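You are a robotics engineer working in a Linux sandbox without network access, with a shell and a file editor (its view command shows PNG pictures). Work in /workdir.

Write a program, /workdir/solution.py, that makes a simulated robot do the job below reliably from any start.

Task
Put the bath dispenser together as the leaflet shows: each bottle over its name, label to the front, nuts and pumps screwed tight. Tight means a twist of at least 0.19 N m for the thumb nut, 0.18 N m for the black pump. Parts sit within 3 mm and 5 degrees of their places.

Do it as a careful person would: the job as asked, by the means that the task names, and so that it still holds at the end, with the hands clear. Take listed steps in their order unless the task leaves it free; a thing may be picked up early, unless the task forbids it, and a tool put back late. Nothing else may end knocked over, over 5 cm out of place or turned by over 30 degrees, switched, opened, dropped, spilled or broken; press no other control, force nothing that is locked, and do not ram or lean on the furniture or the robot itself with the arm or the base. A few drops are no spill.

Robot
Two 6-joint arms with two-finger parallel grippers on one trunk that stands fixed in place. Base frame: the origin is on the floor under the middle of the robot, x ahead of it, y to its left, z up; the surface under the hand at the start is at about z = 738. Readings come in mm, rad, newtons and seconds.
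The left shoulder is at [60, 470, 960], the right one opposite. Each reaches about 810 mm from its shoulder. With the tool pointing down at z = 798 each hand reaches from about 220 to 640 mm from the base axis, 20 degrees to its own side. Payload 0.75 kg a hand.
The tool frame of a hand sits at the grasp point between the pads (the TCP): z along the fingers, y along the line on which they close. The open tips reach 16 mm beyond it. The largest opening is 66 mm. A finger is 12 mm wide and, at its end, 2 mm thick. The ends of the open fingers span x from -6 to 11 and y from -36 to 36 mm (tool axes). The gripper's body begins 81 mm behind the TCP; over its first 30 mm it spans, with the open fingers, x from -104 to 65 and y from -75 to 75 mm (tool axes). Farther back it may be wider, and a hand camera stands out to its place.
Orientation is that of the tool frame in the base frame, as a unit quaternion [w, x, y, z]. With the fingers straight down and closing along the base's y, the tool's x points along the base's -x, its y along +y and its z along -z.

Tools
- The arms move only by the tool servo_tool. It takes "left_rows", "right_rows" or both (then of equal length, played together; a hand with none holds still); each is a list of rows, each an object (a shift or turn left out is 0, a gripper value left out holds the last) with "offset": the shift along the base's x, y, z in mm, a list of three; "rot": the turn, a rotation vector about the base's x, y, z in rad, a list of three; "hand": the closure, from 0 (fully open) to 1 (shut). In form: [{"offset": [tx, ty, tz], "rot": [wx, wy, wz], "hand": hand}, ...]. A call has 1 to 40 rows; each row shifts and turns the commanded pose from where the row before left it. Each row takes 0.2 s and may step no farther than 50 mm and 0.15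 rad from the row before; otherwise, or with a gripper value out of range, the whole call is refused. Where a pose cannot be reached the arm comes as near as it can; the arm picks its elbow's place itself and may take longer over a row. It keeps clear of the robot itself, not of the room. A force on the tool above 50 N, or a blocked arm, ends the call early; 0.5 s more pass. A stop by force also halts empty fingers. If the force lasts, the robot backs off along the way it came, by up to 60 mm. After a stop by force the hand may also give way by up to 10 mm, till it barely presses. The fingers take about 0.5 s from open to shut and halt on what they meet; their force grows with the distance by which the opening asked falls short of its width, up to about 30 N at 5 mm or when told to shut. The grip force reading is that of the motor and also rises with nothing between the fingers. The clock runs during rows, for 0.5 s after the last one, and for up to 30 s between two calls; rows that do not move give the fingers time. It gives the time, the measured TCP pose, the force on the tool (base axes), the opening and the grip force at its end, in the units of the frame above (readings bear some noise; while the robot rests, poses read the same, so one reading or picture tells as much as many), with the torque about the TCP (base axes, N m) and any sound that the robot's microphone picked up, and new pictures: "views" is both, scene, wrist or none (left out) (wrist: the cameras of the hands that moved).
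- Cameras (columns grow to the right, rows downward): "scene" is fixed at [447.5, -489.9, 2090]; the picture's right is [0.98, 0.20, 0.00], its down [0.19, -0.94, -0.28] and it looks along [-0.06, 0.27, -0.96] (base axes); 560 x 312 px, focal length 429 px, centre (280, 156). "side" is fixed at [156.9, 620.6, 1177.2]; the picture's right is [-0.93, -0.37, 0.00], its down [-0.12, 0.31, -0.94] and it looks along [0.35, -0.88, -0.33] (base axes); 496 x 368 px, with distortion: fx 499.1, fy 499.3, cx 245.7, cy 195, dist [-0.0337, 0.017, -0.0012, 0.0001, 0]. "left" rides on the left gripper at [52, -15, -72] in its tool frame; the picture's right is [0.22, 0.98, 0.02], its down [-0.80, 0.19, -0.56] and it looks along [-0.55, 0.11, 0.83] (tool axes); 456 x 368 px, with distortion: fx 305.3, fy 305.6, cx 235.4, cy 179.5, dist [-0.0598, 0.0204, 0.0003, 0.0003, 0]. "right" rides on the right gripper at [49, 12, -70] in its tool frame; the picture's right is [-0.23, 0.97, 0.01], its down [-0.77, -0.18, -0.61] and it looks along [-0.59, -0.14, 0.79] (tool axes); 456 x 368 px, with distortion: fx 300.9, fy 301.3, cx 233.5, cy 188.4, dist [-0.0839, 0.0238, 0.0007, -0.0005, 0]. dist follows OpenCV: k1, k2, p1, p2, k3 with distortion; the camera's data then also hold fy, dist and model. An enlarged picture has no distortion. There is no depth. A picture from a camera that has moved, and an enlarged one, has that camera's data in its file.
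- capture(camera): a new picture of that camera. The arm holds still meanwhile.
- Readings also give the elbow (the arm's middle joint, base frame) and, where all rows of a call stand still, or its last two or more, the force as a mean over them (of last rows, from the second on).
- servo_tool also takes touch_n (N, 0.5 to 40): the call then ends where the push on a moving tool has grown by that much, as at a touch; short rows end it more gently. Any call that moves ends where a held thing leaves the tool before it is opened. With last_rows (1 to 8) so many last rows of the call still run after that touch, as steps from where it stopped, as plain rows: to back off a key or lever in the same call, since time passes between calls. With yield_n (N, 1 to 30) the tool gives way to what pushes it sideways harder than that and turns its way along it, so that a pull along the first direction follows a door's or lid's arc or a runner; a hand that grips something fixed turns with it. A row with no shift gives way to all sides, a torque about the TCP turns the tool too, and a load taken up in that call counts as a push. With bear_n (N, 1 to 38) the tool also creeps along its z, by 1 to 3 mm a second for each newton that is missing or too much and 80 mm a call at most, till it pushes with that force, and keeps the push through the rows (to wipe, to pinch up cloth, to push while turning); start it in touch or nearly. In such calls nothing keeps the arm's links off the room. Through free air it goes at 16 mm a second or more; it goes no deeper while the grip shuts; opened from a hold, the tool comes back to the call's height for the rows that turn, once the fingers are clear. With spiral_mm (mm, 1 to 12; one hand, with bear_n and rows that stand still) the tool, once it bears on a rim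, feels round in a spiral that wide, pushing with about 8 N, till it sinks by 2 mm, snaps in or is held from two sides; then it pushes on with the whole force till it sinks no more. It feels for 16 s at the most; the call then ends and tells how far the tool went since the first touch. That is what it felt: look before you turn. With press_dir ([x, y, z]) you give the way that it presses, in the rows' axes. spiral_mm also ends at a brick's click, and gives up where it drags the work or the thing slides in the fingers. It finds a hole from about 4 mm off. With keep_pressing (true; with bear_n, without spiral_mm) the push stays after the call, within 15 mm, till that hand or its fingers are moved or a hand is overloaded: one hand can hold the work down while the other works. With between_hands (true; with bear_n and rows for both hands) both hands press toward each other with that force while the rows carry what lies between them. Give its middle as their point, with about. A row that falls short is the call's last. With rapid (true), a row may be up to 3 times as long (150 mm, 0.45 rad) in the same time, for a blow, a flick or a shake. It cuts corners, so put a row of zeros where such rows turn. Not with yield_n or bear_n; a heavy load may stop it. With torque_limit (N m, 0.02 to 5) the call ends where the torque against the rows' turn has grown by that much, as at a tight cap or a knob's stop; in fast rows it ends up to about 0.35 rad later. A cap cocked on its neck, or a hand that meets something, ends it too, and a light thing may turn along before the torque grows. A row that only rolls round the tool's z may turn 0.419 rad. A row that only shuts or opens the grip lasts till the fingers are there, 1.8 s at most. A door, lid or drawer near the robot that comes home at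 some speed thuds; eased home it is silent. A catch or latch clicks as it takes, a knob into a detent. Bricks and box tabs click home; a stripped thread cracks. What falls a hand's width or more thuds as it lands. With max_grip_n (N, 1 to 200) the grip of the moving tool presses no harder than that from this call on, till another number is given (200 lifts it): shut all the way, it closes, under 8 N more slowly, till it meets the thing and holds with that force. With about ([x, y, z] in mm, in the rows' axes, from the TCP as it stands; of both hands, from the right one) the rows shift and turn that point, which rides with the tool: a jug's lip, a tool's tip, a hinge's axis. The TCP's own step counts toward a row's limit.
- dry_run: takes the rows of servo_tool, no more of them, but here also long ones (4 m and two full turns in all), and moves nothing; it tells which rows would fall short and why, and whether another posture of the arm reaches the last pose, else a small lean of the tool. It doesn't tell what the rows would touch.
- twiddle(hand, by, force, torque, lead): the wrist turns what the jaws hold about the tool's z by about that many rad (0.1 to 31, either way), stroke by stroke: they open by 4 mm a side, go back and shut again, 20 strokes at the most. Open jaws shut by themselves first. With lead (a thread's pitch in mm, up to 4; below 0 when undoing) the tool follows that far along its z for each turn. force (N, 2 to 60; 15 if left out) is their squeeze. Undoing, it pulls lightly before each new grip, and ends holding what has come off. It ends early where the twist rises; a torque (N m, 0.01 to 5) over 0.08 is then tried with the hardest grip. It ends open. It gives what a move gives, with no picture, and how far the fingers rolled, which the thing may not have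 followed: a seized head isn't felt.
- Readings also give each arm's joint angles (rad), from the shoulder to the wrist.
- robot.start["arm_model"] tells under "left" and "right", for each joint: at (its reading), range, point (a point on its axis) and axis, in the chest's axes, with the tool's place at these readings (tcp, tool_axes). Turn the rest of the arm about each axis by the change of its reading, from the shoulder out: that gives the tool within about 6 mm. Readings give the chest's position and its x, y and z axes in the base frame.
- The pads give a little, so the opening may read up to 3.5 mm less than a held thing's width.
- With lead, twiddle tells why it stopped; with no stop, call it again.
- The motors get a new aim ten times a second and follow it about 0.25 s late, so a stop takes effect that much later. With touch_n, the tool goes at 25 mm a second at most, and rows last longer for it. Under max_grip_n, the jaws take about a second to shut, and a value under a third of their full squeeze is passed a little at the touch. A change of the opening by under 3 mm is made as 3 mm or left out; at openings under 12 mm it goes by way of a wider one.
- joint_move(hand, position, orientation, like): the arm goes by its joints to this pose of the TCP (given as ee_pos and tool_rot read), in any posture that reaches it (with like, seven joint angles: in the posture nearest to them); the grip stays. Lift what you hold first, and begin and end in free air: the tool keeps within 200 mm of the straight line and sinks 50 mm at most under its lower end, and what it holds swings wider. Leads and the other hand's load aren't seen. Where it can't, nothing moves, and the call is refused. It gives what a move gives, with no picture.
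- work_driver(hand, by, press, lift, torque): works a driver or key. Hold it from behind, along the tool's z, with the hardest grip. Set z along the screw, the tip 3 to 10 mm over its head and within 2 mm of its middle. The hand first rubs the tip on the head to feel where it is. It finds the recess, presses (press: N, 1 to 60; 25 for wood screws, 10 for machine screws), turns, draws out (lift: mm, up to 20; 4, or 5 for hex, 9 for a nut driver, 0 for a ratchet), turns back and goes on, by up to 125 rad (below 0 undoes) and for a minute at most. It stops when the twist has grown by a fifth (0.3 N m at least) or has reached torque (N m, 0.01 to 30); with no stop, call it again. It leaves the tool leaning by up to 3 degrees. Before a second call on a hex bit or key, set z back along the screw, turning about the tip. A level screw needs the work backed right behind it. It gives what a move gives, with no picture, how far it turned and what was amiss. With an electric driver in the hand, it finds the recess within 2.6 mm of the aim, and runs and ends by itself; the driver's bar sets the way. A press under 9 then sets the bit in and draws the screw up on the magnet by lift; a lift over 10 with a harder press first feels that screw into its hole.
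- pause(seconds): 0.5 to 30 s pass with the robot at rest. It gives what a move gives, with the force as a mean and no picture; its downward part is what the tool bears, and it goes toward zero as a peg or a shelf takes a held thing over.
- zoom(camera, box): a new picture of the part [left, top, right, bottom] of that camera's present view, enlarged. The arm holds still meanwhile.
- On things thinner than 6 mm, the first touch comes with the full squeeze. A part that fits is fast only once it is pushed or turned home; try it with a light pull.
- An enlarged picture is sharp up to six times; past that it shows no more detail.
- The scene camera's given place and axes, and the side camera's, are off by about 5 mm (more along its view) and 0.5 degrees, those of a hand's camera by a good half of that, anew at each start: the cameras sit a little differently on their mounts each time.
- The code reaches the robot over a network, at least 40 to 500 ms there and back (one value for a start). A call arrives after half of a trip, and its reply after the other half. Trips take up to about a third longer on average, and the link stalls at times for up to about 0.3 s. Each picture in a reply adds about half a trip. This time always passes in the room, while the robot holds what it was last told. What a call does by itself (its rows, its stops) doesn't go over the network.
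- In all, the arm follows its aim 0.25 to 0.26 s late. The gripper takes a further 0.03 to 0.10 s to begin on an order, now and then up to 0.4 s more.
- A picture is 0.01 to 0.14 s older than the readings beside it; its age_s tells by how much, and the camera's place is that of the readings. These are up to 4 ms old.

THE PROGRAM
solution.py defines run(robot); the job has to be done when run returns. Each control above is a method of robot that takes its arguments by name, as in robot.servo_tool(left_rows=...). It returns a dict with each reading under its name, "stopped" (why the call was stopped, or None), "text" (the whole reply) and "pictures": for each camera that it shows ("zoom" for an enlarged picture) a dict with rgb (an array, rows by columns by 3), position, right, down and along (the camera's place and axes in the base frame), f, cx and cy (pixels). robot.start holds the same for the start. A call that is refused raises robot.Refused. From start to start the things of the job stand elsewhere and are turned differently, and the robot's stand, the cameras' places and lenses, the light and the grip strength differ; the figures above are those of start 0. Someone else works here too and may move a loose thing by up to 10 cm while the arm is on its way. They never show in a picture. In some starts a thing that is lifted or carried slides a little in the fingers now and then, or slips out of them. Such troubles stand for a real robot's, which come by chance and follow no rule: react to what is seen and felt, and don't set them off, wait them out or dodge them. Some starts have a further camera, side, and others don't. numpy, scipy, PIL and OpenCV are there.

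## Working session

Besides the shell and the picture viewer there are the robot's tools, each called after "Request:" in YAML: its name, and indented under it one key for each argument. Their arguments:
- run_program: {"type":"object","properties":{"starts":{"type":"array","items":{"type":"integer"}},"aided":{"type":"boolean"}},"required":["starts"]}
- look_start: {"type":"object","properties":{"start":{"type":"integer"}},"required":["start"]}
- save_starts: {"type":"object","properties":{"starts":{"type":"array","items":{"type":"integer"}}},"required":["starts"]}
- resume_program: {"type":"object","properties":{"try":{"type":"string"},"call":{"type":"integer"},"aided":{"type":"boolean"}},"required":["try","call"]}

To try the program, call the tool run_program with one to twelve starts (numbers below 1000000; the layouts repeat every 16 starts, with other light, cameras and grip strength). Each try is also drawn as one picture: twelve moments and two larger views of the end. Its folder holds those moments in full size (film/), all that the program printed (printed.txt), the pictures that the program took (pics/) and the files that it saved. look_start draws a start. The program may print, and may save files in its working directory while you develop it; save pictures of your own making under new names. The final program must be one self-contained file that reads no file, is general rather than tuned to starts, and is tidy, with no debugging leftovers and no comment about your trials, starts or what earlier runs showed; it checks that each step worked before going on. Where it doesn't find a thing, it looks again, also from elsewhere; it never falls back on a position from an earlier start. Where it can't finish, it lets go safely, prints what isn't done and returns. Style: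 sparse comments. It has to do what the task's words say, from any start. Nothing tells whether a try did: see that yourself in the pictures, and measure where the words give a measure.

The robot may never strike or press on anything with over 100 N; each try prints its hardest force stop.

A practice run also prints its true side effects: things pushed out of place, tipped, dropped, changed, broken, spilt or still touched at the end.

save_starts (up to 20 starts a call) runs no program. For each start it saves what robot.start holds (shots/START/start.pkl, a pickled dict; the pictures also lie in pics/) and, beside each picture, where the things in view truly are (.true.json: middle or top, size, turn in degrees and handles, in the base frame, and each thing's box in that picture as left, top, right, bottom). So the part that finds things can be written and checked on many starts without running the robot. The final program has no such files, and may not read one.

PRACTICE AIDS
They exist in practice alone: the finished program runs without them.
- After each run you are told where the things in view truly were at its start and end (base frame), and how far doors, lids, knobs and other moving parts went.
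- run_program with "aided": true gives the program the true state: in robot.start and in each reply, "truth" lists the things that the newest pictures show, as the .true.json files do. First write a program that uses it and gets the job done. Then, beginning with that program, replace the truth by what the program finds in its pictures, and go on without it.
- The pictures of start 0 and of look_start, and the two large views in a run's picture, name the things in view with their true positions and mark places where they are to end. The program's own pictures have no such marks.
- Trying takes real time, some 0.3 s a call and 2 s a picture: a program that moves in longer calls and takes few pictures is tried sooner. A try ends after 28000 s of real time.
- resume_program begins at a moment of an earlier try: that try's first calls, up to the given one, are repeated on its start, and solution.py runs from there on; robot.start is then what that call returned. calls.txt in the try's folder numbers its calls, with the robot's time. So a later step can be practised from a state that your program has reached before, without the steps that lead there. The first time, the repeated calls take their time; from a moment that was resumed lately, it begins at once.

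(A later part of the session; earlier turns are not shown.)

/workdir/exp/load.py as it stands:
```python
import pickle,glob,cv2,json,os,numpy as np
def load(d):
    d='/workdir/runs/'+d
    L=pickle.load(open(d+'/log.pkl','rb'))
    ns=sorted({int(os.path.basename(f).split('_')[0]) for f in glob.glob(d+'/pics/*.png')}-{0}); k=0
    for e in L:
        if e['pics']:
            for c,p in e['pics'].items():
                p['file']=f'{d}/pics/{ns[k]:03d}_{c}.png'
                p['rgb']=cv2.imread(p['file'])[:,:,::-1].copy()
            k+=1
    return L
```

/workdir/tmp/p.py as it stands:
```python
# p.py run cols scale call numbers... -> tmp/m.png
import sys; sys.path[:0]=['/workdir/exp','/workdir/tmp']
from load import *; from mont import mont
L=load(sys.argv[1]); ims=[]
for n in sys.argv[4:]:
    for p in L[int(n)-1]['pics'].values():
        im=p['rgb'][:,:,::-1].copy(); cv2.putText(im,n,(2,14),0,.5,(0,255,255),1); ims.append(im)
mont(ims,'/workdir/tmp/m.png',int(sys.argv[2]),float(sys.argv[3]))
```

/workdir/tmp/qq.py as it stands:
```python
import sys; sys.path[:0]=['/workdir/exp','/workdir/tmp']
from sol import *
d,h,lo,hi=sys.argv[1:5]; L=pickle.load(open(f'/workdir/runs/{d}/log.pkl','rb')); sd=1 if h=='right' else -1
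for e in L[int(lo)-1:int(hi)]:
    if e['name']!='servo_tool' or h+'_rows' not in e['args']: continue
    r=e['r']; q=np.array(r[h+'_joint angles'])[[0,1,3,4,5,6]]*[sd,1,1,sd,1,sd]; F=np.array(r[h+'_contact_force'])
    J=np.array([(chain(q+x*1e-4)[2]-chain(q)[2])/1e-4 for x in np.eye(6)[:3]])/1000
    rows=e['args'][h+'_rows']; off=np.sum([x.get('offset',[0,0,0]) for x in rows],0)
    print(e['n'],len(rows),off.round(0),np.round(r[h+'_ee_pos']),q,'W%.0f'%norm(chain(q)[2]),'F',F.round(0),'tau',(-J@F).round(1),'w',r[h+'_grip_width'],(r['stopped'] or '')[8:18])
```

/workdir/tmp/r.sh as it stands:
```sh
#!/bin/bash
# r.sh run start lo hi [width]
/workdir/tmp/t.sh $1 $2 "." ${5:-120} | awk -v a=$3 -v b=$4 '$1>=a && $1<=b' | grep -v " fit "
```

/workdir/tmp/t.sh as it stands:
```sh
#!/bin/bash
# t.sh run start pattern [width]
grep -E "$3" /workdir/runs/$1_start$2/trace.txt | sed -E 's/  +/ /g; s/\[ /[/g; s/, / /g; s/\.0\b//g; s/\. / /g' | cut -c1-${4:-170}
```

Request:
run_program:
  starts: [1018,1020,1021,1023,1024,1025,1026,1027,1028,1029,1030,1031]

```text
start 1018: the program ran to its end; ended at 2330 s after 1158 calls; force stops 0; side effects: none; picture: runs/036_start1018/film.png
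truly, at the start (base frame, mm): shampoo bottle middle [460.0, 174.0, 803.0], turned -77.0 degrees; conditioner bottle middle [568.0, 252.0, 803.0], turned -51.0 degrees; body wash bottle middle [353.0, 199.0, 803.0], turned -23.0 degrees; locking plate middle [616.0, 42.0, 748.0], turned -92.0 degrees; thumb nut middle [401.0, -204.0, 741.0], turned -92.0 degrees; thumb nut middle [642.0, -172.0, 741.0], turned -111.0 degrees; black pump middle [424.0, -391.0, 819.0], turned 26.0 degrees; black pump middle [496.0, -357.0, 819.0], turned 26.0 degrees; black pump middle [567.0, -322.0, 819.0], turned 26.0 degrees; slate dispenser stand middle [482.0, -32.0, 804.0], turned -86.0 degrees; pump block middle [492.0, -349.0, 788.0], turned -64.0 degrees; plate rest middle [613.0, 40.0, 739.0], turned -73.0 degrees
truly, at the end (base frame, mm): shampoo bottle middle [478.0, 46.0, 817.0], turned -88.0 degrees; conditioner bottle middle [484.0, -29.0, 817.0], turned -88.0 degrees; body wash bottle middle [489.0, -105.0, 817.0], turned -88.0 degrees; locking plate middle [483.0, -30.0, 862.0], turned -86.0 degrees; thumb nut middle [475.0, 99.0, 873.0], turned 29.0 degrees; thumb nut middle [492.0, -158.0, 873.0], turned -16.0 degrees; black pump middle [473.0, 40.0, 846.0], turned -37.0 degrees; black pump middle [491.0, -27.0, 846.0], turned 108.0 degrees; black pump middle [496.0, -101.0, 846.0], turned 120.0 degrees
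The dispenser is assembled.
real 2125

start 1020: the program ran to its end; ended at 2059 s after 1179 calls; force stops 0; side effects: none; picture: runs/036_start1020/film.png
truly, at the start (base frame, mm): shampoo bottle middle [476.0, 268.0, 807.0], turned -128.0 degrees; conditioner bottle middle [445.0, 23.0, 807.0], turned 33.0 degrees; body wash bottle middle [565.0, -6.0, 807.0], turned -34.0 degrees; locking plate middle [602.0, -196.0, 760.0], turned 77.0 degrees; thumb nut middle [312.0, -196.0, 753.0], turned -88.0 degrees; thumb nut middle [436.0, -380.0, 753.0], turned -99.0 degrees; black pump middle [391.0, -486.0, 822.0], turned 17.0 degrees; black pump middle [458.0, -466.0, 822.0], turned 15.0 degrees; black pump middle [525.0, -445.0, 822.0], turned 17.0 degrees; slate dispenser stand middle [441.0, -167.0, 809.0], turned -91.0 degrees; pump block middle [456.0, -458.0, 794.0], turned -73.0 degrees; plate rest middle [598.0, -195.0, 752.0], turned -100.0 degrees
truly, at the end (base frame, mm): shampoo bottle middle [441.0, -100.0, 820.0], turned -93.0 degrees; conditioner bottle middle [440.0, -167.0, 820.0], turned -92.0 degrees; body wash bottle middle [439.0, -234.0, 820.0], turned -93.0 degrees; locking plate middle [439.0, -168.0, 860.0], turned 89.0 degrees; thumb nut middle [438.0, -281.0, 869.0], turned 140.0 degrees; thumb nut middle [442.0, -53.0, 869.0], turned -120.0 degrees; black pump middle [441.0, -107.0, 846.0], turned 0.0 degrees; black pump middle [440.0, -174.0, 846.0], turned -2.0 degrees; black pump middle [438.0, -242.0, 846.0], turned -2.0 degrees
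Trying again: the bottle slid through the fingers
The dispenser is assembled.
real 2034

start 1021: the program ran to its end; ended at 1976 s after 1146 calls; force stops 0; side effects: none; picture: runs/036_start1021/film.png
truly, at the start (base frame, mm): shampoo bottle middle [612.0, 149.0, 814.0], turned -108.0 degrees; conditioner bottle middle [503.0, 152.0, 814.0], turned -118.0 degrees; body wash bottle middle [358.0, 211.0, 814.0], turned -51.0 degrees; locking plate middle [587.0, -117.0, 760.0], turned 60.0 degrees; thumb nut middle [379.0, -166.0, 754.0], turned -179.0 degrees; thumb nut middle [467.0, -240.0, 754.0], turned -58.0 degrees; black pump middle [432.0, -358.0, 830.0], turned -17.0 degrees; black pump middle [506.0, -380.0, 830.0], turned -17.0 degrees; black pump middle [579.0, -402.0, 830.0], turned -17.0 degrees; slate dispenser stand middle [461.0, -50.0, 816.0], turned -89.0 degrees; plate rest middle [582.0, -116.0, 752.0], turned -92.0 degrees; pump block middle [508.0, -372.0, 800.0], turned -107.0 degrees
truly, at the end (base frame, mm): shampoo bottle middle [457.0, 23.0, 828.0], turned -91.0 degrees; conditioner bottle middle [459.0, -50.0, 828.0], turned -91.0 degrees; body wash bottle middle [460.0, -124.0, 828.0], turned -91.0 degrees; locking plate middle [459.0, -50.0, 871.0], turned 91.0 degrees; thumb nut middle [456.0, 75.0, 882.0], turned 100.0 degrees; thumb nut middle [462.0, -175.0, 882.0], turned -27.0 degrees; black pump middle [460.0, 31.0, 857.0], turned 162.0 degrees; black pump middle [457.0, -58.0, 857.0], turned -15.0 degrees; black pump middle [458.0, -131.0, 857.0], turned -20.0 degrees
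The dispenser is assembled.
real 1919

start 1023: the program ran to its end; ended at 2594 s after 1328 calls; force stops 0; side effects: none; picture: runs/036_start1023/film.png
truly, at the start (base frame, mm): shampoo bottle middle [570.0, 239.0, 799.0], turned -65.0 degrees; conditioner bottle middle [513.0, 416.0, 799.0], turned 124.0 degrees; body wash bottle middle [375.0, 164.0, 799.0], turned 46.0 degrees; locking plate middle [608.0, 50.0, 752.0], turned 88.0 degrees; thumb nut middle [487.0, -242.0, 745.0], turned -69.0 degrees; thumb nut middle [454.0, -182.0, 745.0], turned -115.0 degrees; black pump middle [605.0, -297.0, 814.0], turned 39.0 degrees; black pump middle [660.0, -254.0, 814.0], turned 39.0 degrees; black pump middle [714.0, -211.0, 814.0], turned 39.0 degrees; slate dispenser stand middle [468.0, 6.0, 801.0], turned -96.0 degrees
truly, at the end (base frame, mm): shampoo bottle middle [479.0, 76.0, 812.0], turned -98.0 degrees; conditioner bottle middle [471.0, 9.0, 812.0], turned -98.0 degrees; body wash bottle middle [464.0, -57.0, 812.0], turned -98.0 degrees; locking plate middle [471.0, 9.0, 851.0], turned 84.0 degrees; thumb nut middle [459.0, -103.0, 861.0], turned 86.0 degrees; thumb nut middle [484.0, 121.0, 861.0], turned 52.0 degrees; black pump middle [486.0, 79.0, 838.0], turned 117.0 degrees; black pump middle [477.0, 14.0, 838.0], turned 125.0 degrees; black pump middle [471.0, -57.0, 838.0], turned 92.0 degrees
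Trying again: the bottle slid through the fingers
Trying again: the plate slipped out of the fingers
The dispenser is assembled.
real 2528

start 1024: the program ran to its end; ended at 2050 s after 1047 calls; force stops 0; side effects: none; picture: runs/036_start1024/film.png
truly, at the start (base frame, mm): shampoo bottle middle [562.0, 59.0, 803.0], turned -111.0 degrees; conditioner bottle middle [339.0, -11.0, 803.0], turned -92.0 degrees; body wash bottle middle [427.0, 109.0, 803.0], turned -106.0 degrees; locking plate middle [595.0, -132.0, 752.0], turned -105.0 degrees; thumb nut middle [319.0, -216.0, 746.0], turned -80.0 degrees; thumb nut middle [576.0, -348.0, 746.0], turned -93.0 degrees; black pump middle [368.0, -433.0, 818.0], turned 4.0 degrees; black pump middle [441.0, -428.0, 818.0], turned 4.0 degrees; black pump middle [514.0, -423.0, 818.0], turned 4.0 degrees; pump block middle [441.0, -420.0, 789.0], turned -86.0 degrees; slate dispenser stand middle [468.0, -154.0, 805.0], turned -96.0 degrees; plate rest middle [590.0, -133.0, 744.0], turned -92.0 degrees
truly, at the end (base frame, mm): shampoo bottle middle [469.0, -84.0, 817.0], turned -96.0 degrees; conditioner bottle middle [464.0, -155.0, 817.0], turned -96.0 degrees; body wash bottle middle [459.0, -225.0, 817.0], turned -97.0 degrees; locking plate middle [464.0, -156.0, 858.0], turned -94.0 degrees; thumb nut middle [473.0, -36.0, 868.0], turned -135.0 degrees; thumb nut middle [455.0, -274.0, 868.0], turned -20.0 degrees; black pump middle [469.0, -92.0, 844.0], turned -5.0 degrees; black pump middle [459.0, -149.0, 844.0], turned -142.0 degrees; black pump middle [454.0, -220.0, 844.0], turned -139.0 degrees
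The dispenser is assembled.
real 1961

start 1025: the program ran to its end; ended at 2017 s after 1185 calls; force stops 0; side effects: none; picture: runs/036_start1025/film.png
truly, at the start (base frame, mm): shampoo bottle middle [636.0, 143.0, 808.0], turned -92.0 degrees; conditioner bottle middle [545.0, 273.0, 808.0], turned -67.0 degrees; body wash bottle middle [379.0, 121.0, 808.0], turned -179.0 degrees; locking plate middle [596.0, -80.0, 754.0], turned -97.0 degrees; thumb nut middle [358.0, -300.0, 748.0], turned -58.0 degrees; thumb nut middle [492.0, -284.0, 748.0], turned -99.0 degrees; black pump middle [443.0, -405.0, 824.0], turned 8.0 degrees; black pump middle [519.0, -394.0, 824.0], turned 8.0 degrees; black pump middle [595.0, -384.0, 824.0], turned 8.0 degrees; slate dispenser stand middle [478.0, -83.0, 810.0], turned -107.0 degrees; plate rest middle [591.0, -81.0, 746.0], turned -111.0 degrees; pump block middle [518.0, -386.0, 794.0], turned -82.0 degrees; leaflet middle [749.0, -93.0, 863.0], turned -100.0 degrees
truly, at the end (base frame, mm): shampoo bottle middle [500.0, -13.0, 822.0], turned -109.0 degrees; conditioner bottle middle [478.0, -84.0, 822.0], turned -110.0 degrees; body wash bottle middle [455.0, -154.0, 822.0], turned -110.0 degrees; locking plate middle [479.0, -84.0, 865.0], turned -108.0 degrees; thumb nut middle [515.0, 35.0, 876.0], turned -156.0 degrees; thumb nut middle [440.0, -203.0, 876.0], turned -171.0 degrees; black pump middle [504.0, -20.0, 851.0], turned 31.0 degrees; black pump middle [471.0, -89.0, 851.0], turned -50.0 degrees; black pump middle [454.0, -146.0, 851.0], turned -168.0 degrees
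The dispenser is assembled.
real 1974

start 1026: the program ran to its end; ended at 2159 s after 1243 calls; force stops 0; side effects: none; picture: runs/036_start1026/film.png
truly, at the start (base frame, mm): shampoo bottle middle [498.0, 332.0, 807.0], turned 118.0 degrees; conditioner bottle middle [418.0, 191.0, 807.0], turned 36.0 degrees; body wash bottle middle [577.0, 183.0, 807.0], turned 47.0 degrees; locking plate middle [668.0, -75.0, 755.0], turned -79.0 degrees; thumb nut middle [417.0, -189.0, 749.0], turned -62.0 degrees; thumb nut middle [483.0, -221.0, 749.0], turned -88.0 degrees; black pump middle [434.0, -308.0, 823.0], turned -11.0 degrees; black pump middle [507.0, -323.0, 823.0], turned -11.0 degrees; black pump middle [580.0, -337.0, 823.0], turned -11.0 degrees; slate dispenser stand middle [498.0, 0.0, 809.0], turned -113.0 degrees; pump block middle [509.0, -315.0, 793.0], turned -101.0 degrees
truly, at the end (base frame, mm): shampoo bottle middle [526.0, 65.0, 821.0], turned -115.0 degrees; conditioner bottle middle [498.0, -1.0, 821.0], turned -115.0 degrees; body wash bottle middle [470.0, -67.0, 821.0], turned -115.0 degrees; locking plate middle [497.0, -1.0, 863.0], turned -113.0 degrees; thumb nut middle [546.0, 111.0, 874.0], turned -65.0 degrees; thumb nut middle [450.0, -113.0, 874.0], turned 11.0 degrees; black pump middle [521.0, 71.0, 849.0], turned -139.0 degrees; black pump middle [491.0, 3.0, 849.0], turned -117.0 degrees; black pump middle [477.0, -71.0, 849.0], turned 57.0 degrees
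The dispenser is assembled.
real 2115

start 1027: the program ran to its end; ended at 2596 s after 1385 calls; force stops 0; side effects: none; picture: runs/036_start1027/film.png
truly, at the start (base frame, mm): shampoo bottle middle [352.0, 32.0, 814.0], turned -113.0 degrees; conditioner bottle middle [530.0, 339.0, 814.0], turned -124.0 degrees; body wash bottle middle [542.0, 212.0, 814.0], turned 120.0 degrees; locking plate middle [602.0, -56.0, 764.0], turned -107.0 degrees; thumb nut middle [340.0, -161.0, 757.0], turned -79.0 degrees; thumb nut middle [369.0, -211.0, 757.0], turned -56.0 degrees; black pump middle [394.0, -385.0, 829.0], turned 4.0 degrees; black pump middle [467.0, -380.0, 829.0], turned 4.0 degrees; black pump middle [540.0, -375.0, 829.0], turned 4.0 degrees; pump block middle [467.0, -373.0, 801.0], turned -86.0 degrees; slate dispenser stand middle [481.0, -64.0, 816.0], turned -106.0 degrees
truly, at the end (base frame, mm): shampoo bottle middle [508.0, -1.0, 828.0], turned -110.0 degrees; conditioner bottle middle [486.0, -68.0, 828.0], turned -110.0 degrees; body wash bottle middle [464.0, -134.0, 828.0], turned -110.0 degrees; locking plate middle [485.0, -68.0, 869.0], turned -108.0 degrees; thumb nut middle [523.0, 45.0, 879.0], turned 76.0 degrees; thumb nut middle [449.0, -180.0, 879.0], turned -54.0 degrees; black pump middle [511.0, -8.0, 855.0], turned 28.0 degrees; black pump middle [492.0, -72.0, 855.0], turned 58.0 degrees; black pump middle [470.0, -139.0, 855.0], turned 52.0 degrees
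Trying again: the nut did not stay as it was put
Trying again: the nut did not stay as it was put
The dispenser is assembled.
real 2495

start 1028: the program ran to its end; ended at 2990 s after 1481 calls; force stops 0; side effects: none; picture: runs/036_start1028/film.png
truly, at the start (base frame, mm): shampoo bottle middle [513.0, 313.0, 814.0], turned -68.0 degrees; conditioner bottle middle [568.0, 248.0, 814.0], turned -58.0 degrees; body wash bottle middle [400.0, 34.0, 814.0], turned 82.0 degrees; locking plate middle [613.0, 12.0, 761.0], turned -73.0 degrees; thumb nut middle [615.0, -173.0, 755.0], turned -25.0 degrees; thumb nut middle [526.0, -239.0, 755.0], turned -67.0 degrees; black pump middle [444.0, -362.0, 830.0], turned 4.0 degrees; black pump middle [522.0, -356.0, 830.0], turned 11.0 degrees; black pump middle [597.0, -351.0, 830.0], turned 4.0 degrees; pump block middle [520.0, -348.0, 800.0], turned -86.0 degrees; slate dispenser stand middle [510.0, -36.0, 816.0], turned -82.0 degrees
truly, at the end (base frame, mm): shampoo bottle middle [503.0, 43.0, 829.0], turned -82.0 degrees; conditioner bottle middle [517.0, -30.0, 829.0], turned -80.0 degrees; body wash bottle middle [530.0, -102.0, 829.0], turned -82.0 degrees; locking plate middle [516.0, -30.0, 872.0], turned -80.0 degrees; thumb nut middle [539.0, -152.0, 883.0], turned 121.0 degrees; thumb nut middle [494.0, 94.0, 883.0], turned 126.0 degrees; black pump middle [501.0, 51.0, 857.0], turned -168.0 degrees; black pump middle [513.0, -23.0, 857.0], turned -152.0 degrees; black pump middle [536.0, -97.0, 857.0], turned 122.0 degrees
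Trying again: something is under the hand
Trying again: something is under the hand
Trying again: the bottle slid through the fingers
Trying again: the plate slipped out of the fingers
Trying again: the plate slipped out of the fingers
Trying again: something is under the hand
The dispenser is assembled.
real 3229

start 1029: the program ran to its end; ended at 1791 s after 1081 calls; force stops 0; side effects: none; picture: runs/036_start1029/film.png
truly, at the start (base frame, mm): shampoo bottle middle [597.0, 70.0, 809.0], turned -138.0 degrees; conditioner bottle middle [535.0, 178.0, 809.0], turned -102.0 degrees; body wash bottle middle [368.0, 116.0, 809.0], turned 87.0 degrees; locking plate middle [596.0, -119.0, 759.0], turned -88.0 degrees; thumb nut middle [370.0, -250.0, 753.0], turned -95.0 degrees; thumb nut middle [453.0, -302.0, 753.0], turned -137.0 degrees; black pump middle [338.0, -382.0, 823.0], turned -17.0 degrees; black pump middle [404.0, -407.0, 823.0], turned -21.0 degrees; black pump middle [471.0, -433.0, 823.0], turned -21.0 degrees; pump block middle [407.0, -400.0, 795.0], turned -111.0 degrees; slate dispenser stand middle [468.0, -108.0, 810.0], turned -82.0 degrees; plate rest middle [594.0, -117.0, 751.0], turned -99.0 degrees
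truly, at the end (base frame, mm): shampoo bottle middle [457.0, -40.0, 822.0], turned -83.0 degrees; conditioner bottle middle [467.0, -108.0, 822.0], turned -84.0 degrees; body wash bottle middle [477.0, -175.0, 822.0], turned -84.0 degrees; locking plate middle [467.0, -107.0, 862.0], turned -82.0 degrees; thumb nut middle [449.0, 7.0, 872.0], turned -106.0 degrees; thumb nut middle [485.0, -222.0, 872.0], turned 141.0 degrees; black pump middle [464.0, -43.0, 848.0], turned 69.0 degrees; black pump middle [460.0, -110.0, 848.0], turned -74.0 degrees; black pump middle [485.0, -176.0, 848.0], turned 81.0 degrees
The dispenser is assembled.
real 1754

start 1030: the program ran to its end; ended at 2705 s after 1421 calls; force stops 0; side effects: none; picture: runs/036_start1030/film.png
truly, at the start (base frame, mm): shampoo bottle middle [426.0, 269.0, 806.0], turned -83.0 degrees; conditioner bottle middle [662.0, 243.0, 806.0], turned 100.0 degrees; body wash bottle middle [524.0, 323.0, 806.0], turned 25.0 degrees; locking plate middle [644.0, -56.0, 756.0], turned 100.0 degrees; thumb nut middle [371.0, -192.0, 750.0], turned -79.0 degrees; thumb nut middle [493.0, -177.0, 750.0], turned -132.0 degrees; black pump middle [463.0, -271.0, 821.0], turned -9.0 degrees; black pump middle [534.0, -282.0, 821.0], turned -9.0 degrees; black pump middle [604.0, -293.0, 821.0], turned -9.0 degrees; pump block middle [535.0, -274.0, 793.0], turned -99.0 degrees; slate dispenser stand middle [486.0, 12.0, 807.0], turned -71.0 degrees; plate rest middle [642.0, -53.0, 748.0], turned -93.0 degrees
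truly, at the end (base frame, mm): shampoo bottle middle [469.0, 83.0, 819.0], turned -75.0 degrees; conditioner bottle middle [490.0, 17.0, 819.0], turned -73.0 degrees; body wash bottle middle [510.0, -48.0, 819.0], turned -74.0 degrees; locking plate middle [489.0, 18.0, 859.0], turned 107.0 degrees; thumb nut middle [454.0, 128.0, 869.0], turned -94.0 degrees; thumb nut middle [524.0, -93.0, 869.0], turned 133.0 degrees; black pump middle [474.0, 88.0, 845.0], turned 136.0 degrees; black pump middle [497.0, 21.0, 845.0], turned 118.0 degrees; black pump middle [507.0, -55.0, 845.0], turned -21.0 degrees
Trying again: something is under the hand
Trying again: the pump is not where it was
The dispenser is assembled.
real 2669

start 1031: the program ran to its end; ended at 3165 s after 1810 calls; force stops 1, the hardest at 50 N; side effects: none; picture: runs/036_start1031/film.png
truly, at the start (base frame, mm): shampoo bottle middle [555.0, 299.0, 807.0], turned -6.0 degrees; conditioner bottle middle [521.0, 369.0, 807.0], turned -54.0 degrees; body wash bottle middle [392.0, 174.0, 807.0], turned -94.0 degrees; locking plate middle [655.0, 85.0, 756.0], turned 81.0 degrees; thumb nut middle [454.0, -215.0, 749.0], turned -121.0 degrees; thumb nut middle [660.0, -200.0, 749.0], turned -87.0 degrees; black pump middle [422.0, -338.0, 822.0], turned 16.0 degrees; black pump middle [493.0, -319.0, 822.0], turned 10.0 degrees; black pump middle [564.0, -298.0, 822.0], turned 16.0 degrees; slate dispenser stand middle [530.0, -18.0, 808.0], turned -99.0 degrees; pump block middle [491.0, -311.0, 793.0], turned -74.0 degrees; plate rest middle [655.0, 81.0, 748.0], turned -92.0 degrees
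truly, at the end (base frame, mm): shampoo bottle middle [542.0, 51.0, 820.0], turned -102.0 degrees; conditioner bottle middle [530.0, -18.0, 820.0], turned -102.0 degrees; body wash bottle middle [517.0, -88.0, 820.0], turned -102.0 degrees; locking plate middle [529.0, -17.0, 861.0], turned 80.0 degrees; thumb nut middle [550.0, 99.0, 872.0], turned -46.0 degrees; thumb nut middle [509.0, -136.0, 872.0], turned 169.0 degrees; black pump middle [548.0, 46.0, 847.0], turned 46.0 degrees; black pump middle [537.0, -21.0, 847.0], turned 75.0 degrees; black pump middle [516.0, -96.0, 847.0], turned -8.0 degrees
Trying again: the bottle slid through the fingers
Trying again: the plate slipped out of the fingers
Trying again: the plate does not go in
Trying again: the plate slipped out of the fingers
The dispenser is assembled.
real 3359
```

```bash
cd /workdir; for s in 1027 1028 1030 1031; do echo == $s; tmp/t.sh 036 $s 'LEG|TROUBLE|REFOUND|!! [^N]|SCREWED|MISS|STAND TURNS' 170 | grep -v "torque" | head -44; done
```

```text
== 1027
106 131 LEG bottle right lean 30 w 48.48 [0 0 84.86] [353.58 31.91 749.64] [502.11 0.47 763.7 ] tilt [0 0.] margin 8
152 226 LEG bottle left lean 0 w 48.48 [0 0 82.51] [535.75 335.87 749.64] [338.74 -2.01 748.42] tilt [0 0.] margin 8
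177 271 LEG bottle right lean 5 w 48.48 [0 0 82.98] [338.63 -2.98 748.48] [481.79 -66.34 763.7 ] tilt [0 0.] margin 8
225 345 LEG bottle left lean 0 w 48.48 [0 0 82.51] [546.8 209.23 749.64] [331.39 -17.23 748.42] tilt [0 0.] margin 8
251 394 LEG bottle right lean 0 w 48.48 [0 0 82.51] [330.38 -18.38 748.53] [460.99 -133.22 763.81] tilt [0 0.] margin 8
303 482 LEG plate right lean 30 w 42.66 [-34.91 0 0.5 ] [602.78 -60.17 759.64] [481.29 -66.32 866.81] tilt [0 0.] margin 8
355 546 LEG nut right lean 0 w 24.24 [0 0 7.85] [339.01 -161.41 749.64] [365.03 -0 749.64] tilt [0 0.] margin 8
380 596 LEG nut left lean 15 w 24.24 [0 0 8.15] [366.33 2.96 749.65] [515.95 46.95 877 ] tilt [0 0.] margin 8
631 1023 SCREWED nut 1.92 5.87 [-122.87 -0.09 125.68]
642 1028 LEG nut right lean 0 w 24.24 [0 0 7.85] [367.04 -212.01 749.64] [445.79 -181.53 877 ] tilt [0 0.] margin 8
704 1101 TROUBLE in carry the nut did not stay as it was put
704 1101 TROUBLE the nut did not stay as it was put
725 1132 REFOUND nut -0.02 3 [447.78 -187.07 879.7 ] 68.11 0
731 1151 REFOUND nut 0.41 3 [427.92 -175.55 880.6 ] 11.53 0.42
737 1175 REFOUND nut 0.42 3 [427.73 -175.56 880.59] 9.89 0.69
744 1203 REFOUND nut 0.39 3 [463.35 -22.39 874.49] 76.48 1.04
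755 1242 REFOUND nut 0.33 3 [629.92 -38.85 765.36] 29.91 1.9
759 1264 REFOUND nut 0 1 [445.67 -181.34 884.92] 0.19 0
759 1264 LEG nut right lean 5 w 24.24 [0 0 7.98] [428.96 -176.05 872.94] [305.03 -0 749.64] tilt [10 0.] margin 8
786 1319 TROUBLE in carry the nut did not stay as it was put
786 1319 TROUBLE the nut did not stay as it was put
807 1358 REFOUND nut 0.65 3 [301.56 -8.69 757.74] 0 0.33
807 1358 LEG nut right lean -5 w 24.24 [0 0 7.98] [301.56 -8.72 749.97] [445.72 -181.38 877.16] tilt [0 0.] margin 8
937 1635 SCREWED nut 1 5.42 [122.12 0.15 125.1 ]
948 1640 LEG pump right lean 30 w 31.03 [0 0 9.14] [389.63 -378.93 851.48] [503.98 -3.83 883.08] tilt [0 0.] margin 8
1116 2023 SCREWED pump 1 1.85 [-72.53 -2.91 132.13]
1127 2029 LEG pump right lean 15 w 31.03 [0 0 9.12] [462.5 -374.89 851.48] [483.9 -71.04 883.07] tilt [0 0.] margin 8
1252 2306 SCREWED pump 1 1.85 [-0.11 0.38 131.98]
1263 2311 LEG pump right lean 0 w 31.03 [0 0 8.82] [535.38 -370.79 851.49] [461.26 -136.46 883.22] tilt [0 0.] margin 8
1384 2591 SCREWED pump 1 1.81 [71.84 0.35 131.53]
== 1028
104 146 LEG bottle left lean 25 w 50.94 [0 0 88.58] [512.35 312.9 745.17] [498.98 36.56 760.01] tilt [0 0.] margin 8
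152 215 LEG bottle left lean 10 w 50.94 [0 0 87.45] [567.35 247.98 745.13] [308.79 -42.65 743.85] tilt [0 0.] margin 8
172 250 TROUBLE in carry something is under the hand
186 272 TROUBLE something is under the hand
205 325 REFOUND bottle 0.47 3 [562.69 246.21 817.52] 0 1.66
211 367 REFOUND bottle 0.52 3 [562.4 245.93 817.73] 0 1.87
215 386 LEG bottle left lean 15 w 50.94 [0 0 87.86] [566.15 248.48 745.58] [308.79 -42.65 743.85] tilt [0 0.] margin 8
231 412 !! stopped in row 9 (left hand): the held thing left the tool; the commanded pose is now the measured one | 
231 412 TROUBLE in carry the bottle slid through the fingers
237 422 TROUBLE something is under the hand
260 488 REFOUND bottle 0.47 3 [319.36 -40.93 817.88] 0 2.03
267 527 REFOUND bottle 0.32 3 [766.4 213.59 778.08] 90.32 3.32
273 554 REFOUND bottle 0.23 3 [711.22 272.61 778.95] 101.2 1.04
284 597 LEG bottle right lean 25 w 50.94 [0 0 88.58] [317.9 -43.12 745.8 ] [509.33 -36.24 760.09] tilt [0 0.] margin 8
296 622 TROUBLE in carry the bottle slid through the fingers
297 623 !! stopped in row 1 (right hand): the held thing left the tool; the commanded pose is now the measured one | 
297 623 TROUBLE the bottle slid through the fingers
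321 694 REFOUND bottle 0.49 3 [291.67 -6.45 817.79] 0 1.94
328 738 REFOUND bottle 0.24 3 [396.27 62.74 919.84] 4.06 0
336 761 LEG bottle right lean 30 w 50.94 [0 0 88.89] [293.38 -10.96 745.79] [509.34 -36.23 760.12] tilt [0 0.] margin 8
385 825 LEG bottle left lean 10 w 50.94 [0 0 87.45] [399.6 33.84 745.14] [338.79 -12.65 743.85] tilt [0 0.] margin 8
414 876 LEG bottle right lean 30 w 50.94 [0 0 88.89] [340.73 -12.81 743.93] [519.74 -108.68 760.29] tilt [0 0.] margin 8
460 940 LEG plate left lean 20 w 44.83 [126.33 0 2.66] [612 11.21 756.53] [604.97 46.52 756.53] tilt [0 0.] margin 8
478 971 LEG plate left lean 15 w 57.05 [113.08 -1.58 -0.77] [599.76 42.98 756.67] [349.78 0.17 745.13] tilt [0 0.] margin 8
493 994 !! stopped in row 7 (left hand): the held thing left the tool; the commanded pose is now the measured one | 
493 994 TROUBLE in carry the plate slipped out of the fingers
493 994 TROUBLE the plate slipped out of the fingers
513 1056 REFOUND plate 0.59 3 [601.59 42.5 759.7 ] 0 0.15
513 1056 LEG plate left lean 35 w 44.83 [44.83 0 0.52] [601.38 42.68 756.67] [509.29 -36.08 868.42] tilt [0 0.] margin 8
525 1099 !! stopped in row 6 (left hand): the held thing left the tool; the commanded pose is now the measured one | 
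525 1099 TROUBLE in carry the plate slipped out of the fingers
525 1099 TROUBLE the plate slipped out of the fingers
545 1161 REFOUND plate 0.59 3 [600.43 44.15 759.66] 0.57 0
545 1161 LEG plate left lean 35 w 44.83 [-44.83 0 0.52] [600.67 43.98 756.64] [509.29 -36.06 868.43] tilt [1 0.] margin 8
594 1237 LEG nut right lean 45 w 25.47 [0 0 7.9] [525.48 -239.23 745.13] [365.03 -0.01 745.13] tilt [0 0.] margin 8
604 1261 TROUBLE something is under the hand
623 1292 REFOUND nut 0.74 3 [525.91 -240.07 753.46] 0 0.17
623 1292 LEG nut right lean 40 w 25.47 [0 0 8.08] [525.91 -240.1 745.3 ] [365.03 -0.01 745.13] tilt [0 0.] margin 8
648 1339 LEG nut left lean 5 w 25.47 [0 0 8.21] [365.57 2.02 745.28] [492.22 91.31 879.04] tilt [0 0.] margin 8
802 1622 SCREWED nut 1 5.44 [-122.47 0.64 125.84]
811 1627 LEG nut right lean 30 w 25.47 [0 0 8.31] [614.25 -173.95 745.13] [536.11 -152.1 879.31] tilt [0 0.] margin 8
971 1927 SCREWED nut 1 5.47 [122.31 -0.42 125.68]
980 1932 LEG pump right lean 50 w 32.6 [0 0 8.7] [442.35 -354.79 852.35] [501.68 42.36 885.22] tilt [0 0.] margin 8
1149 2319 SCREWED pump 1 2 [-72.25 0.12 132.67]
== 1030
109 128 LEG bottle left lean 0 w 47.35 [0 0 80.65] [430.84 271.02 743.21] [468.98 78.86 756.82] tilt [0 0.] margin 8
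166 233 LEG bottle left lean 50 w 47.35 [0 0 83.8] [666.09 244.62 743.22] [304.88 34.15 742.01] tilt [0 0.] margin 8
192 273 LEG bottle left lean 20 w 47.35 [0 0 82.35] [306.79 33.28 742.03] [490.7 14.06 756.81] tilt [0 0.] margin 8
274 374 LEG bottle left lean 0 w 47.35 [0 0 80.65] [528.31 325.34 743.2 ] [338.53 2.18 742.01] tilt [0 0.] margin 8
299 417 LEG bottle right lean 30 w 47.35 [0 0 83.] [339.67 1.28 742.09] [512.13 -50.99 756.82] tilt [0 0.] margin 8
349 489 LEG plate right lean -40 w 53.03 [-105.12 -3.65 3.39] [649.3 -53.49 752.87] [349.76 0.09 743.2 ] tilt [0 0.] margin 8
363 518 TROUBLE something is under the hand
386 585 REFOUND plate 0.57 3 [647.7 -57.9 756.69] 0 0.98
386 585 LEG plate right lean 40 w 53.03 [-105.12 -3.65 3.39] [647.51 -57.74 753.88] [334.79 15.15 743.2 ] tilt [0 0.] margin 8
411 658 LEG plate left lean 20 w 41.67 [0 0 5.17] [336.87 17.51 743.57] [490.79 14.28 857.53] tilt [0 0.] margin 8
466 725 LEG nut right lean 0 w 23.67 [0 0 7.73] [376.68 -190.43 743.2 ] [305.03 30 743.2 ] tilt [0 0.] margin 8
491 779 LEG nut left lean 0 w 23.67 [0 0 7.73] [303.56 33.42 743.22] [453.28 123.91 867.53] tilt [0 0.] margin 8
641 1099 SCREWED nut 1 7.21 [-122.79 -0.44 126.27]
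653 1104 LEG nut right lean 45 w 23.67 [0 0 7.77] [497.87 -175.27 743.2 ] [350.03 -15 743.2 ] tilt [0 0.] margin 8
679 1149 LEG nut right lean 10 w 23.67 [0 0 7.98] [349.7 -11.46 743.32] [525.67 -91.94 867.63] tilt [0 0.] margin 8
916 1578 SCREWED nut 1 7.22 [122.55 -0.41 125.87]
928 1584 LEG pump right lean 50 w 30.3 [0 0 8.52] [469.84 -262.14 842.7 ] [467.53 81.11 873.4 ] tilt [0 0.] margin 5
935 1608 TROUBLE the pump is not where it was
957 1638 REFOUND pump 0.7 3 [469.45 -264.41 862.38] 0 0
957 1638 LEG pump right lean 55 w 30.3 [0 0 8.27] [469.82 -261.75 843.41] [467.64 81.09 873.41] tilt [0 0.] margin 8
1057 1915 SCREWED pump 1 2.12 [-72.81 -0.95 131.91]
1069 1920 LEG pump right lean 45 w 30.3 [0 0 8.72] [540.52 -272.81 842.76] [492.2 16.44 873.4 ] tilt [0 0.] margin 8
1251 2349 SCREWED pump 1 2.11 [0.54 0.19 132.55]
1263 2355 LEG pump right lean 35 w 30.3 [0 0 8.98] [611.12 -283.54 842.76] [515.2 -46.57 873.41] tilt [0 0.] margin 8
1420 2700 SCREWED pump 1 2.13 [72.45 -0.57 132.57]
== 1031
100 114 LEG bottle left lean 0 w 48.87 [0 0 83.15] [555.39 296.09 740.86] [304.87 4.28 739.64] tilt [0 0.] margin 8
125 173 LEG bottle left lean 35 w 48.87 [0 0 85.77] [303.38 4.76 739.7 ] [538.78 47.57 755.19] tilt [0 0.] margin 8
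137 190 !! stopped in row 7 (left hand): the held thing left the tool; the commanded pose is now the measured one | 
137 190 TROUBLE in carry the bottle slid through the fingers
147 198 TROUBLE the bottle slid through the fingers
166 253 REFOUND bottle 0.59 3 [300.76 0.63 810.49] 0 1.76
171 289 LEG bottle left lean 35 w 48.87 [0 0 85.77] [300.27 4.82 741.23] [538.58 47.64 755.2 ] tilt [0 0.] margin 8
199 336 !! stopped in row 2 (left hand): the force on the tool passed its limit at 50 N (the readings are from after the stop); the commanded pose is now the measured one
225 363 LEG bottle left lean 0 w 48.87 [0 0 83.15] [521.38 365.86 740.86] [309.28 -29.87 739.64] tilt [0 0.] margin 8
250 399 LEG bottle right lean 25 w 48.87 [0 0 85.2] [308.34 -30.52 739.69] [526.97 -21.89 755.2 ] tilt [0 0.] margin 8
292 463 LEG bottle left lean 0 w 48.87 [0 0 83.15] [390.84 171.82 740.87] [309.28 30.13 739.64] tilt [0 0.] margin 8
317 498 LEG bottle right lean 40 w 48.87 [0 0 85.99] [307.08 29.26 739.71] [515.19 -90.98 755.19] tilt [0 0.] margin 8
362 565 LEG plate left lean 35 w 54.74 [108.5 -3.36 1.49] [654.11 80.33 751.48] [334.89 0.24 740.86] tilt [0 0.] margin 8
376 593 !! stopped in row 6 (left hand): the held thing left the tool; the commanded pose is now the measured one | 
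376 593 TROUBLE in carry the plate slipped out of the fingers
376 593 TROUBLE the plate slipped out of the fingers
395 646 REFOUND plate 0.65 3 [700.15 66.35 751.95] 3.77 0.76
395 646 LEG plate left lean 57.3 w 0 [-66.1 2.47 8.32] [700.3 66.37 749.04] [665.35 193.37 757.67] tilt [4 4.] margin 8
413 698 LEG plate left lean 45 w 43.01 [-43.01 0 1.12] [663.81 195.45 757.04] [526.98 -21.68 859.01] tilt [0 0.] margin 8
583 860 TROUBLE in carry the plate does not go in
595 877 TROUBLE the plate does not go in
614 929 REFOUND plate 0.63 3 [681.13 149.04 752.51] 4.06 0.87
614 929 LEG plate left lean 25 w 54.74 [-108.5 2.48 5.53] [681.25 149.08 749.6 ] [305.17 -15.21 740.86] tilt [4 0.] margin 8
628 980 !! stopped in row 28 (left hand): the held thing left the tool; the commanded pose is now the measured one | 
628 980 TROUBLE in carry the plate slipped out of the fingers
628 980 TROUBLE the plate slipped out of the fingers
647 1032 REFOUND plate 0.62 3 [436.83 237.03 743.85] 0 0.08
647 1032 LEG plate left lean 45 w 43.01 [43.01 0 6.5 ] [436.63 237.21 740.95] [527 -21.66 859.13] tilt [0 0.] margin 8
695 1110 LEG nut right lean -5 w 24.44 [0 0 8.01] [450.52 -218.15 740.86] [305.03 -15 740.86] tilt [0 0.] margin 8
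723 1153 LEG nut left lean 15 w 24.44 [0 0 8.19] [305.59 -12.92 740.87] [545.9 96.28 869.39] tilt [0 0.] margin 8
940 1513 SCREWED nut 1 5.65 [-122.19 0.51 125.28]
949 1518 LEG nut right lean -20 w 24.44 [0 0 8.22] [657.06 -204.69 740.86] [507.74 -140.33 869.42] tilt [0 0.] margin 5
1126 1812 SCREWED nut 1 5.41 [122.81 0.27 126.13]
1135 1817 LEG pump right lean 45 w 31.28 [0 0 8.8] [415.84 -334.1 843.62] [538.96 47.27 875.05] tilt [0 0.] margin 8
1377 2326 SCREWED pump 1 2.35 [-71.81 -0.18 132.44]
1386 2331 LEG pump right lean 30 w 31.28 [0 0 9.17] [487.23 -314.41 843.65] [527.43 -21.49 875.13] tilt [0 0.] margin 8
1621 2816 SCREWED pump 1 2.38 [0.41 -0.14 132.19]
1630 2821 LEG pump right lean 15 w 31.28 [0 0 9.16] [557.7 -294.86 843.67] [514.93 -91.02 875.1 ] tilt [0 0.] margin 8
1809 3159 SCREWED pump 1 2.4 [72.78 -0.34 132.44]
```

```bash
cd /workdir && tmp/r.sh 036 1028 160 186 130 | grep -v "  fit" | head -50; python3 tmp/qq.py 036_start1028 left 160 173
```

```text
160 230 settle 1 -1.7
160 230 settle 0.6 -9.7
161 231 settle 1.3 -0.6
162 232 settle 1 0.8
163 234 gripped bottle 49.1 50.94 [2.1 -0.9 0.1 0.1 0.4 0.1]
164 236 WEIGHT 4.42 5.39 31.54
166 236 locate bottle 0.65 [-1 -0.2 0.3 -0.3 0.2 -0 ]
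166 236 label 3 1 -0.17
166 236 LOW 32
169 244 locate bottle 0.65 [-0.1 -0.5 -0.4 -0.1 0.6 -0 ]
169 244 label 3 1 1.02
169 244 settle 5.3 -28.5
170 248 settle 5.8 -8.2
171 249 settle 5.2 -8.1
172 250 settle 3.9 -7.9
172 250 TROUBLE in carry something is under the hand
172 250 LOW 32
175 257 locate bottle 0.53 [2.8 0.4 -20.6 0.1 1.7 0 ]
175 257 label 3 0.96 0.18
177 257 locate bottle 0.62 [0.2 0.6 -1.5 0.1 0.8 0 ]
177 257 label 3 0.98 0.01
177 257 settle 4 0.1
178 264 settle 1.2 0
179 265 lower 13.6 owed 0 [-12.7 4.2 -3.4]
180 267 lower 11.3 owed 5.7 [-1.4 -1 1.6]
181 268 lower 10.9 owed 13.3 [-10.3 2.6 5.4]
181 268 SEATED bottle [2.5 -0.1 -1 -0 -0.5 -0.1]
186 272 locate bottle 0.63 [-2.5 -0.8 0.1 -0 0 0.1]
186 272 label 3 1 0.45
186 272 TROUBLE something is under the hand
160 2 [  1.  -1. -12.] [568. 250. 859.] [-0.35  0.71  1.18 -0.17  1.11  0.63] W534 F [1. 0. 4.] tau [-0.4  2.2  1.3] w 65.1 
161 2 [  1.   1. -10.] [570. 250. 850.] [-0.35  0.72  1.19 -0.17  1.09  0.64] W532 F [ 2. -1.  5.] tau [0.  2.3 1.5] w 65.1 
162 2 [ 1. -0. 16.] [568. 251. 848.] [-0.35  0.72  1.2  -0.17  1.09  0.64] W532 F [13. -5. -5.] tau [ 0.2 -3.7  0.1] w 65.1 
163 1 [0 0 0] [567. 252. 848.] [-0.35  0.72  1.2  -0.17  1.09  0.64] W531 F [ 4. -1.  1.] tau [-0.2  0.1  0.7] w 49.1 
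164 7 [ 1.  0. 46.] [565. 253. 880.] [-0.35  0.68  1.15 -0.16  1.19  0.62] W538 F [  4.  -2. -12.] tau [ 0.2 -6.9 -3.2] w 49.1 
167 29 [-261. -293.  -12.] [310. -36. 889.] [-1.11  0.69  1.11 -0.02  1.17 -0.13] W544 F [-9. 16. -4.] tau [ 0.4 -0.1 -2.6] w 49.1 
170 5 [ -2.  -3. -32.] [310. -46. 868.] [-1.11  0.7   1.16 -0.02  1.04 -0.14] W537 F [-2.  3.  7.] tau [-0.1  4.1  1.7] w 49.1 
171 2 [ 0.  7. -8.] [310. -45. 868.] [-1.11  0.7   1.16 -0.03  1.04 -0.13] W537 F [-1.  0. 10.] tau [0.5 5.5 2.9] w 49.1 
172 2 [ 0.  5. -8.] [310. -44. 868.] [-1.11  0.7   1.17 -0.03  1.04 -0.14] W536 F [  6. -11.  17.] tau [-0.1  7.7  6. ] w 49.1 
173 29 [260. 294.  43.] [566. 261. 884.] [-0.34  0.67  1.18 -0.15  1.18  0.64] W535 F [-17.   5.  -5.] tau [ 0.5 -0.5 -2.9] w 49.1 
```

```bash
cd /workdir && tmp/r.sh 036 1028 594 604 130 | grep -v "  fit" | head -30; python3 tmp/qq.py 036_start1028 right 596 605; tmp/r.sh 036 1030 349 363 130 | grep -v "  fit" | head -30; python3 tmp/qq.py 036_start1030 right 352 364
```

```text
594 1237 check stand 0.69 0.73 [0.3 -0.1 0 0 0 0.1]
594 1237 check block 0.68 0.68 [-0 0 0.1 -0 -0 -0 ]
594 1237 check pump 0.68 0.69 [0 -0 -0 -0 0 0.3]
594 1237 check pump 0.7 0.71 [0 -0 -0 -0 0 0.3]
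594 1237 check pump 0.7 0.7 [0.1 0 -0 -0 -0 -0.4]
594 1237 check nut 0.7 0.73 [-0.1 0.1 -0 0 -0 0.3]
594 1237 check nut 0.49 0.5 [0 0 -0 -0 -0 0.6]
594 1237 LEG nut right lean 45 w 25.47 [0 0 7.9] [525.48 -239.23 745.13] [365.03 -0.01 745.13] tilt [0 0.] margin 8
598 1255 locate nut 0.84 [-0.1 -0.4 0.1 -0 0 -2.4]
601 1257 locate nut 0.83 [0.1 0.3 0.3 0 0 -1.6]
601 1257 settle 6.4 -13
602 1259 settle 1.3 -2.1
602 1259 settle 2.4 -10.1
603 1260 settle 5 -9.6
604 1261 settle 6.7 -10
604 1261 TROUBLE something is under the hand
596 1 [0 0 0] [ 499. -236.  808.] [ 0.7   0.55  1.91 -1.38  0.57  2.08] W396 F [-6. -4.  4.] tau [-0.1  1.6 -0.9] w 41.3 
599 5 [ 11.  -4. -25.] [ 508. -240.  784.] [ 0.69  0.63  1.87 -1.43  0.59  2.15] W406 F [-7. -5.  5.] tau [-0.1  1.8 -1.1] w 41.3 
602 3 [  6.  -1. -13.] [ 516. -240.  773.] [ 0.69  0.68  1.82 -1.4   0.6   2.16] W417 F [-10.  -8.  10.] tau [-0.1  3.4 -1.3] w 41.0 
603 2 [  2.  -0. -10.] [ 522. -239.  772.] [ 0.68  0.69  1.8  -1.43  0.6   2.2 ] W421 F [-10.  -8.  18.] tau [-0.3  7.1  0.3] w 40.6 
604 2 [ -7.  -5. -12.] [ 523. -238.  772.] [ 0.68  0.69  1.8  -1.45  0.6   2.21] W421 F [-8. -5. 25.] tau [-0.3  9.9  2.2] w 40.6 
349 489 check stand 0.62 0.63 [0.2 0.1 0 0 0 -0 ]
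349 489 check block 0.74 0.74 [0.1 -0 0.1 -0 0 -0 ]
349 489 check plate 0.62 0.61 [-0 0.1 -0 0 0 -0 ]
349 489 check pump 0.66 0.65 [-0 0 -0 -0 -0 -0.1]
349 489 check pump 0.68 0.67 [-0 -0 0 -0 -0 -0.]
349 489 check pump 0.66 0.66 [-0 -0 -0 -0 -0 0.3]
349 489 check nut 0.54 0.56 [-0 0 -0 -0 -0 0.2]
349 489 check nut 0.52 0.5 [-0 -0 -0 -0 -0 0.1]
349 489 LEG plate right lean -40 w 53.03 [-105.12 -3.65 3.39] [649.3 -53.49 752.87] [349.76 0.09 743.2 ] tilt [0 0.] margin 8
354 507 locate plate 0.69 [-0.1 0 0 -0 0 0.2]
357 510 locate plate 0.7 [0 0.1 0 -0 0 -0.1]
357 510 settle 2.9 -4.6
358 512 settle 0.8 -0
358 512 settle 4.4 -14
359 513 settle 4 -4.4
360 514 settle 3.4 -4.1
361 515 settle 1 -3.6
362 516 settle 1.1 -3.5
363 518 settle 1.7 -3.6
363 518 TROUBLE something is under the hand
352 1 [0 0 0] [ 638. -156.  811.] [ 0.63  0.95  1.04 -0.72  0.7  -2.25] W553 F [1. 1. 4.] tau [-0.2  2.1  1.3] w 65.5 
355 5 [ 15.   3. -23.] [ 650. -156.  783.] [ 0.61  1.04  0.97 -0.73  0.67 -2.26] W561 F [-15. -11.   5.] tau [ 0.2  2.4 -0.9] w 65.5 
358 2 [ 3.  1. -5.] [ 653. -156.  778.] [ 0.61  1.06  0.95 -0.73  0.66 -2.25] W563 F [-15. -11.   7.] tau [ 0.2  3.1 -0.6] w 65.5 
359 4 [  4.  -0. -14.] [ 660. -152.  768.] [ 0.61  1.11  0.89 -0.73  0.66 -2.25] W570 F [-15. -11.   8.] tau [-0.  4.  0.] w 65.5 
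360 2 [-2. -3.  2.] [ 660. -153.  768.] [ 0.61  1.11  0.89 -0.74  0.66 -2.25] W570 F [13.  9. -1.] tau [-0.1 -0.   1.6] w 65.8 
361 2 [-1. -2.  2.] [ 658. -154.  768.] [ 0.61  1.1   0.9  -0.73  0.66 -2.25] W568 F [16. 13. -3.] tau [-0.8 -0.7  1.8] w 65.8 
362 2 [ -2.  -2. -16.] [ 658. -154.  768.] [ 0.61  1.1   0.9  -0.73  0.66 -2.24] W568 F [-15. -10.  12.] tau [-0.2  5.9  0.9] w 65.5 
363 2 [-0. -1. -3.] [ 659. -154.  768.] [ 0.61  1.1   0.9  -0.74  0.66 -2.25] W569 F [-6. -3. 12.] tau [-0.3  6.3  2.3] w 65.5 
```

```bash
cd /workdir && python3 tmp/p.py 036_start1028 3 0.9 597 598 600 601 605 && cp tmp/m.png tmp/m1.png; python3 tmp/p.py 036_start1030 3 0.9 356 357 364 934 935 936; tmp/r.sh 036 1030 928 937 150 | grep -v check
```

```text
928 1584 LEG pump right lean 50 w 30.3 [0 0 8.52] [469.84 -262.14 842.7 ] [467.53 81.11 873.4 ] tilt [0 0.] margin 5
932 1606 locate pump 0.74 [2.9 0.1 0.1 0 -0 -1.1]
935 1608 locate pump 0 LOST
935 1608 TROUBLE the pump is not where it was
936 1608 spy pic#387 []
```

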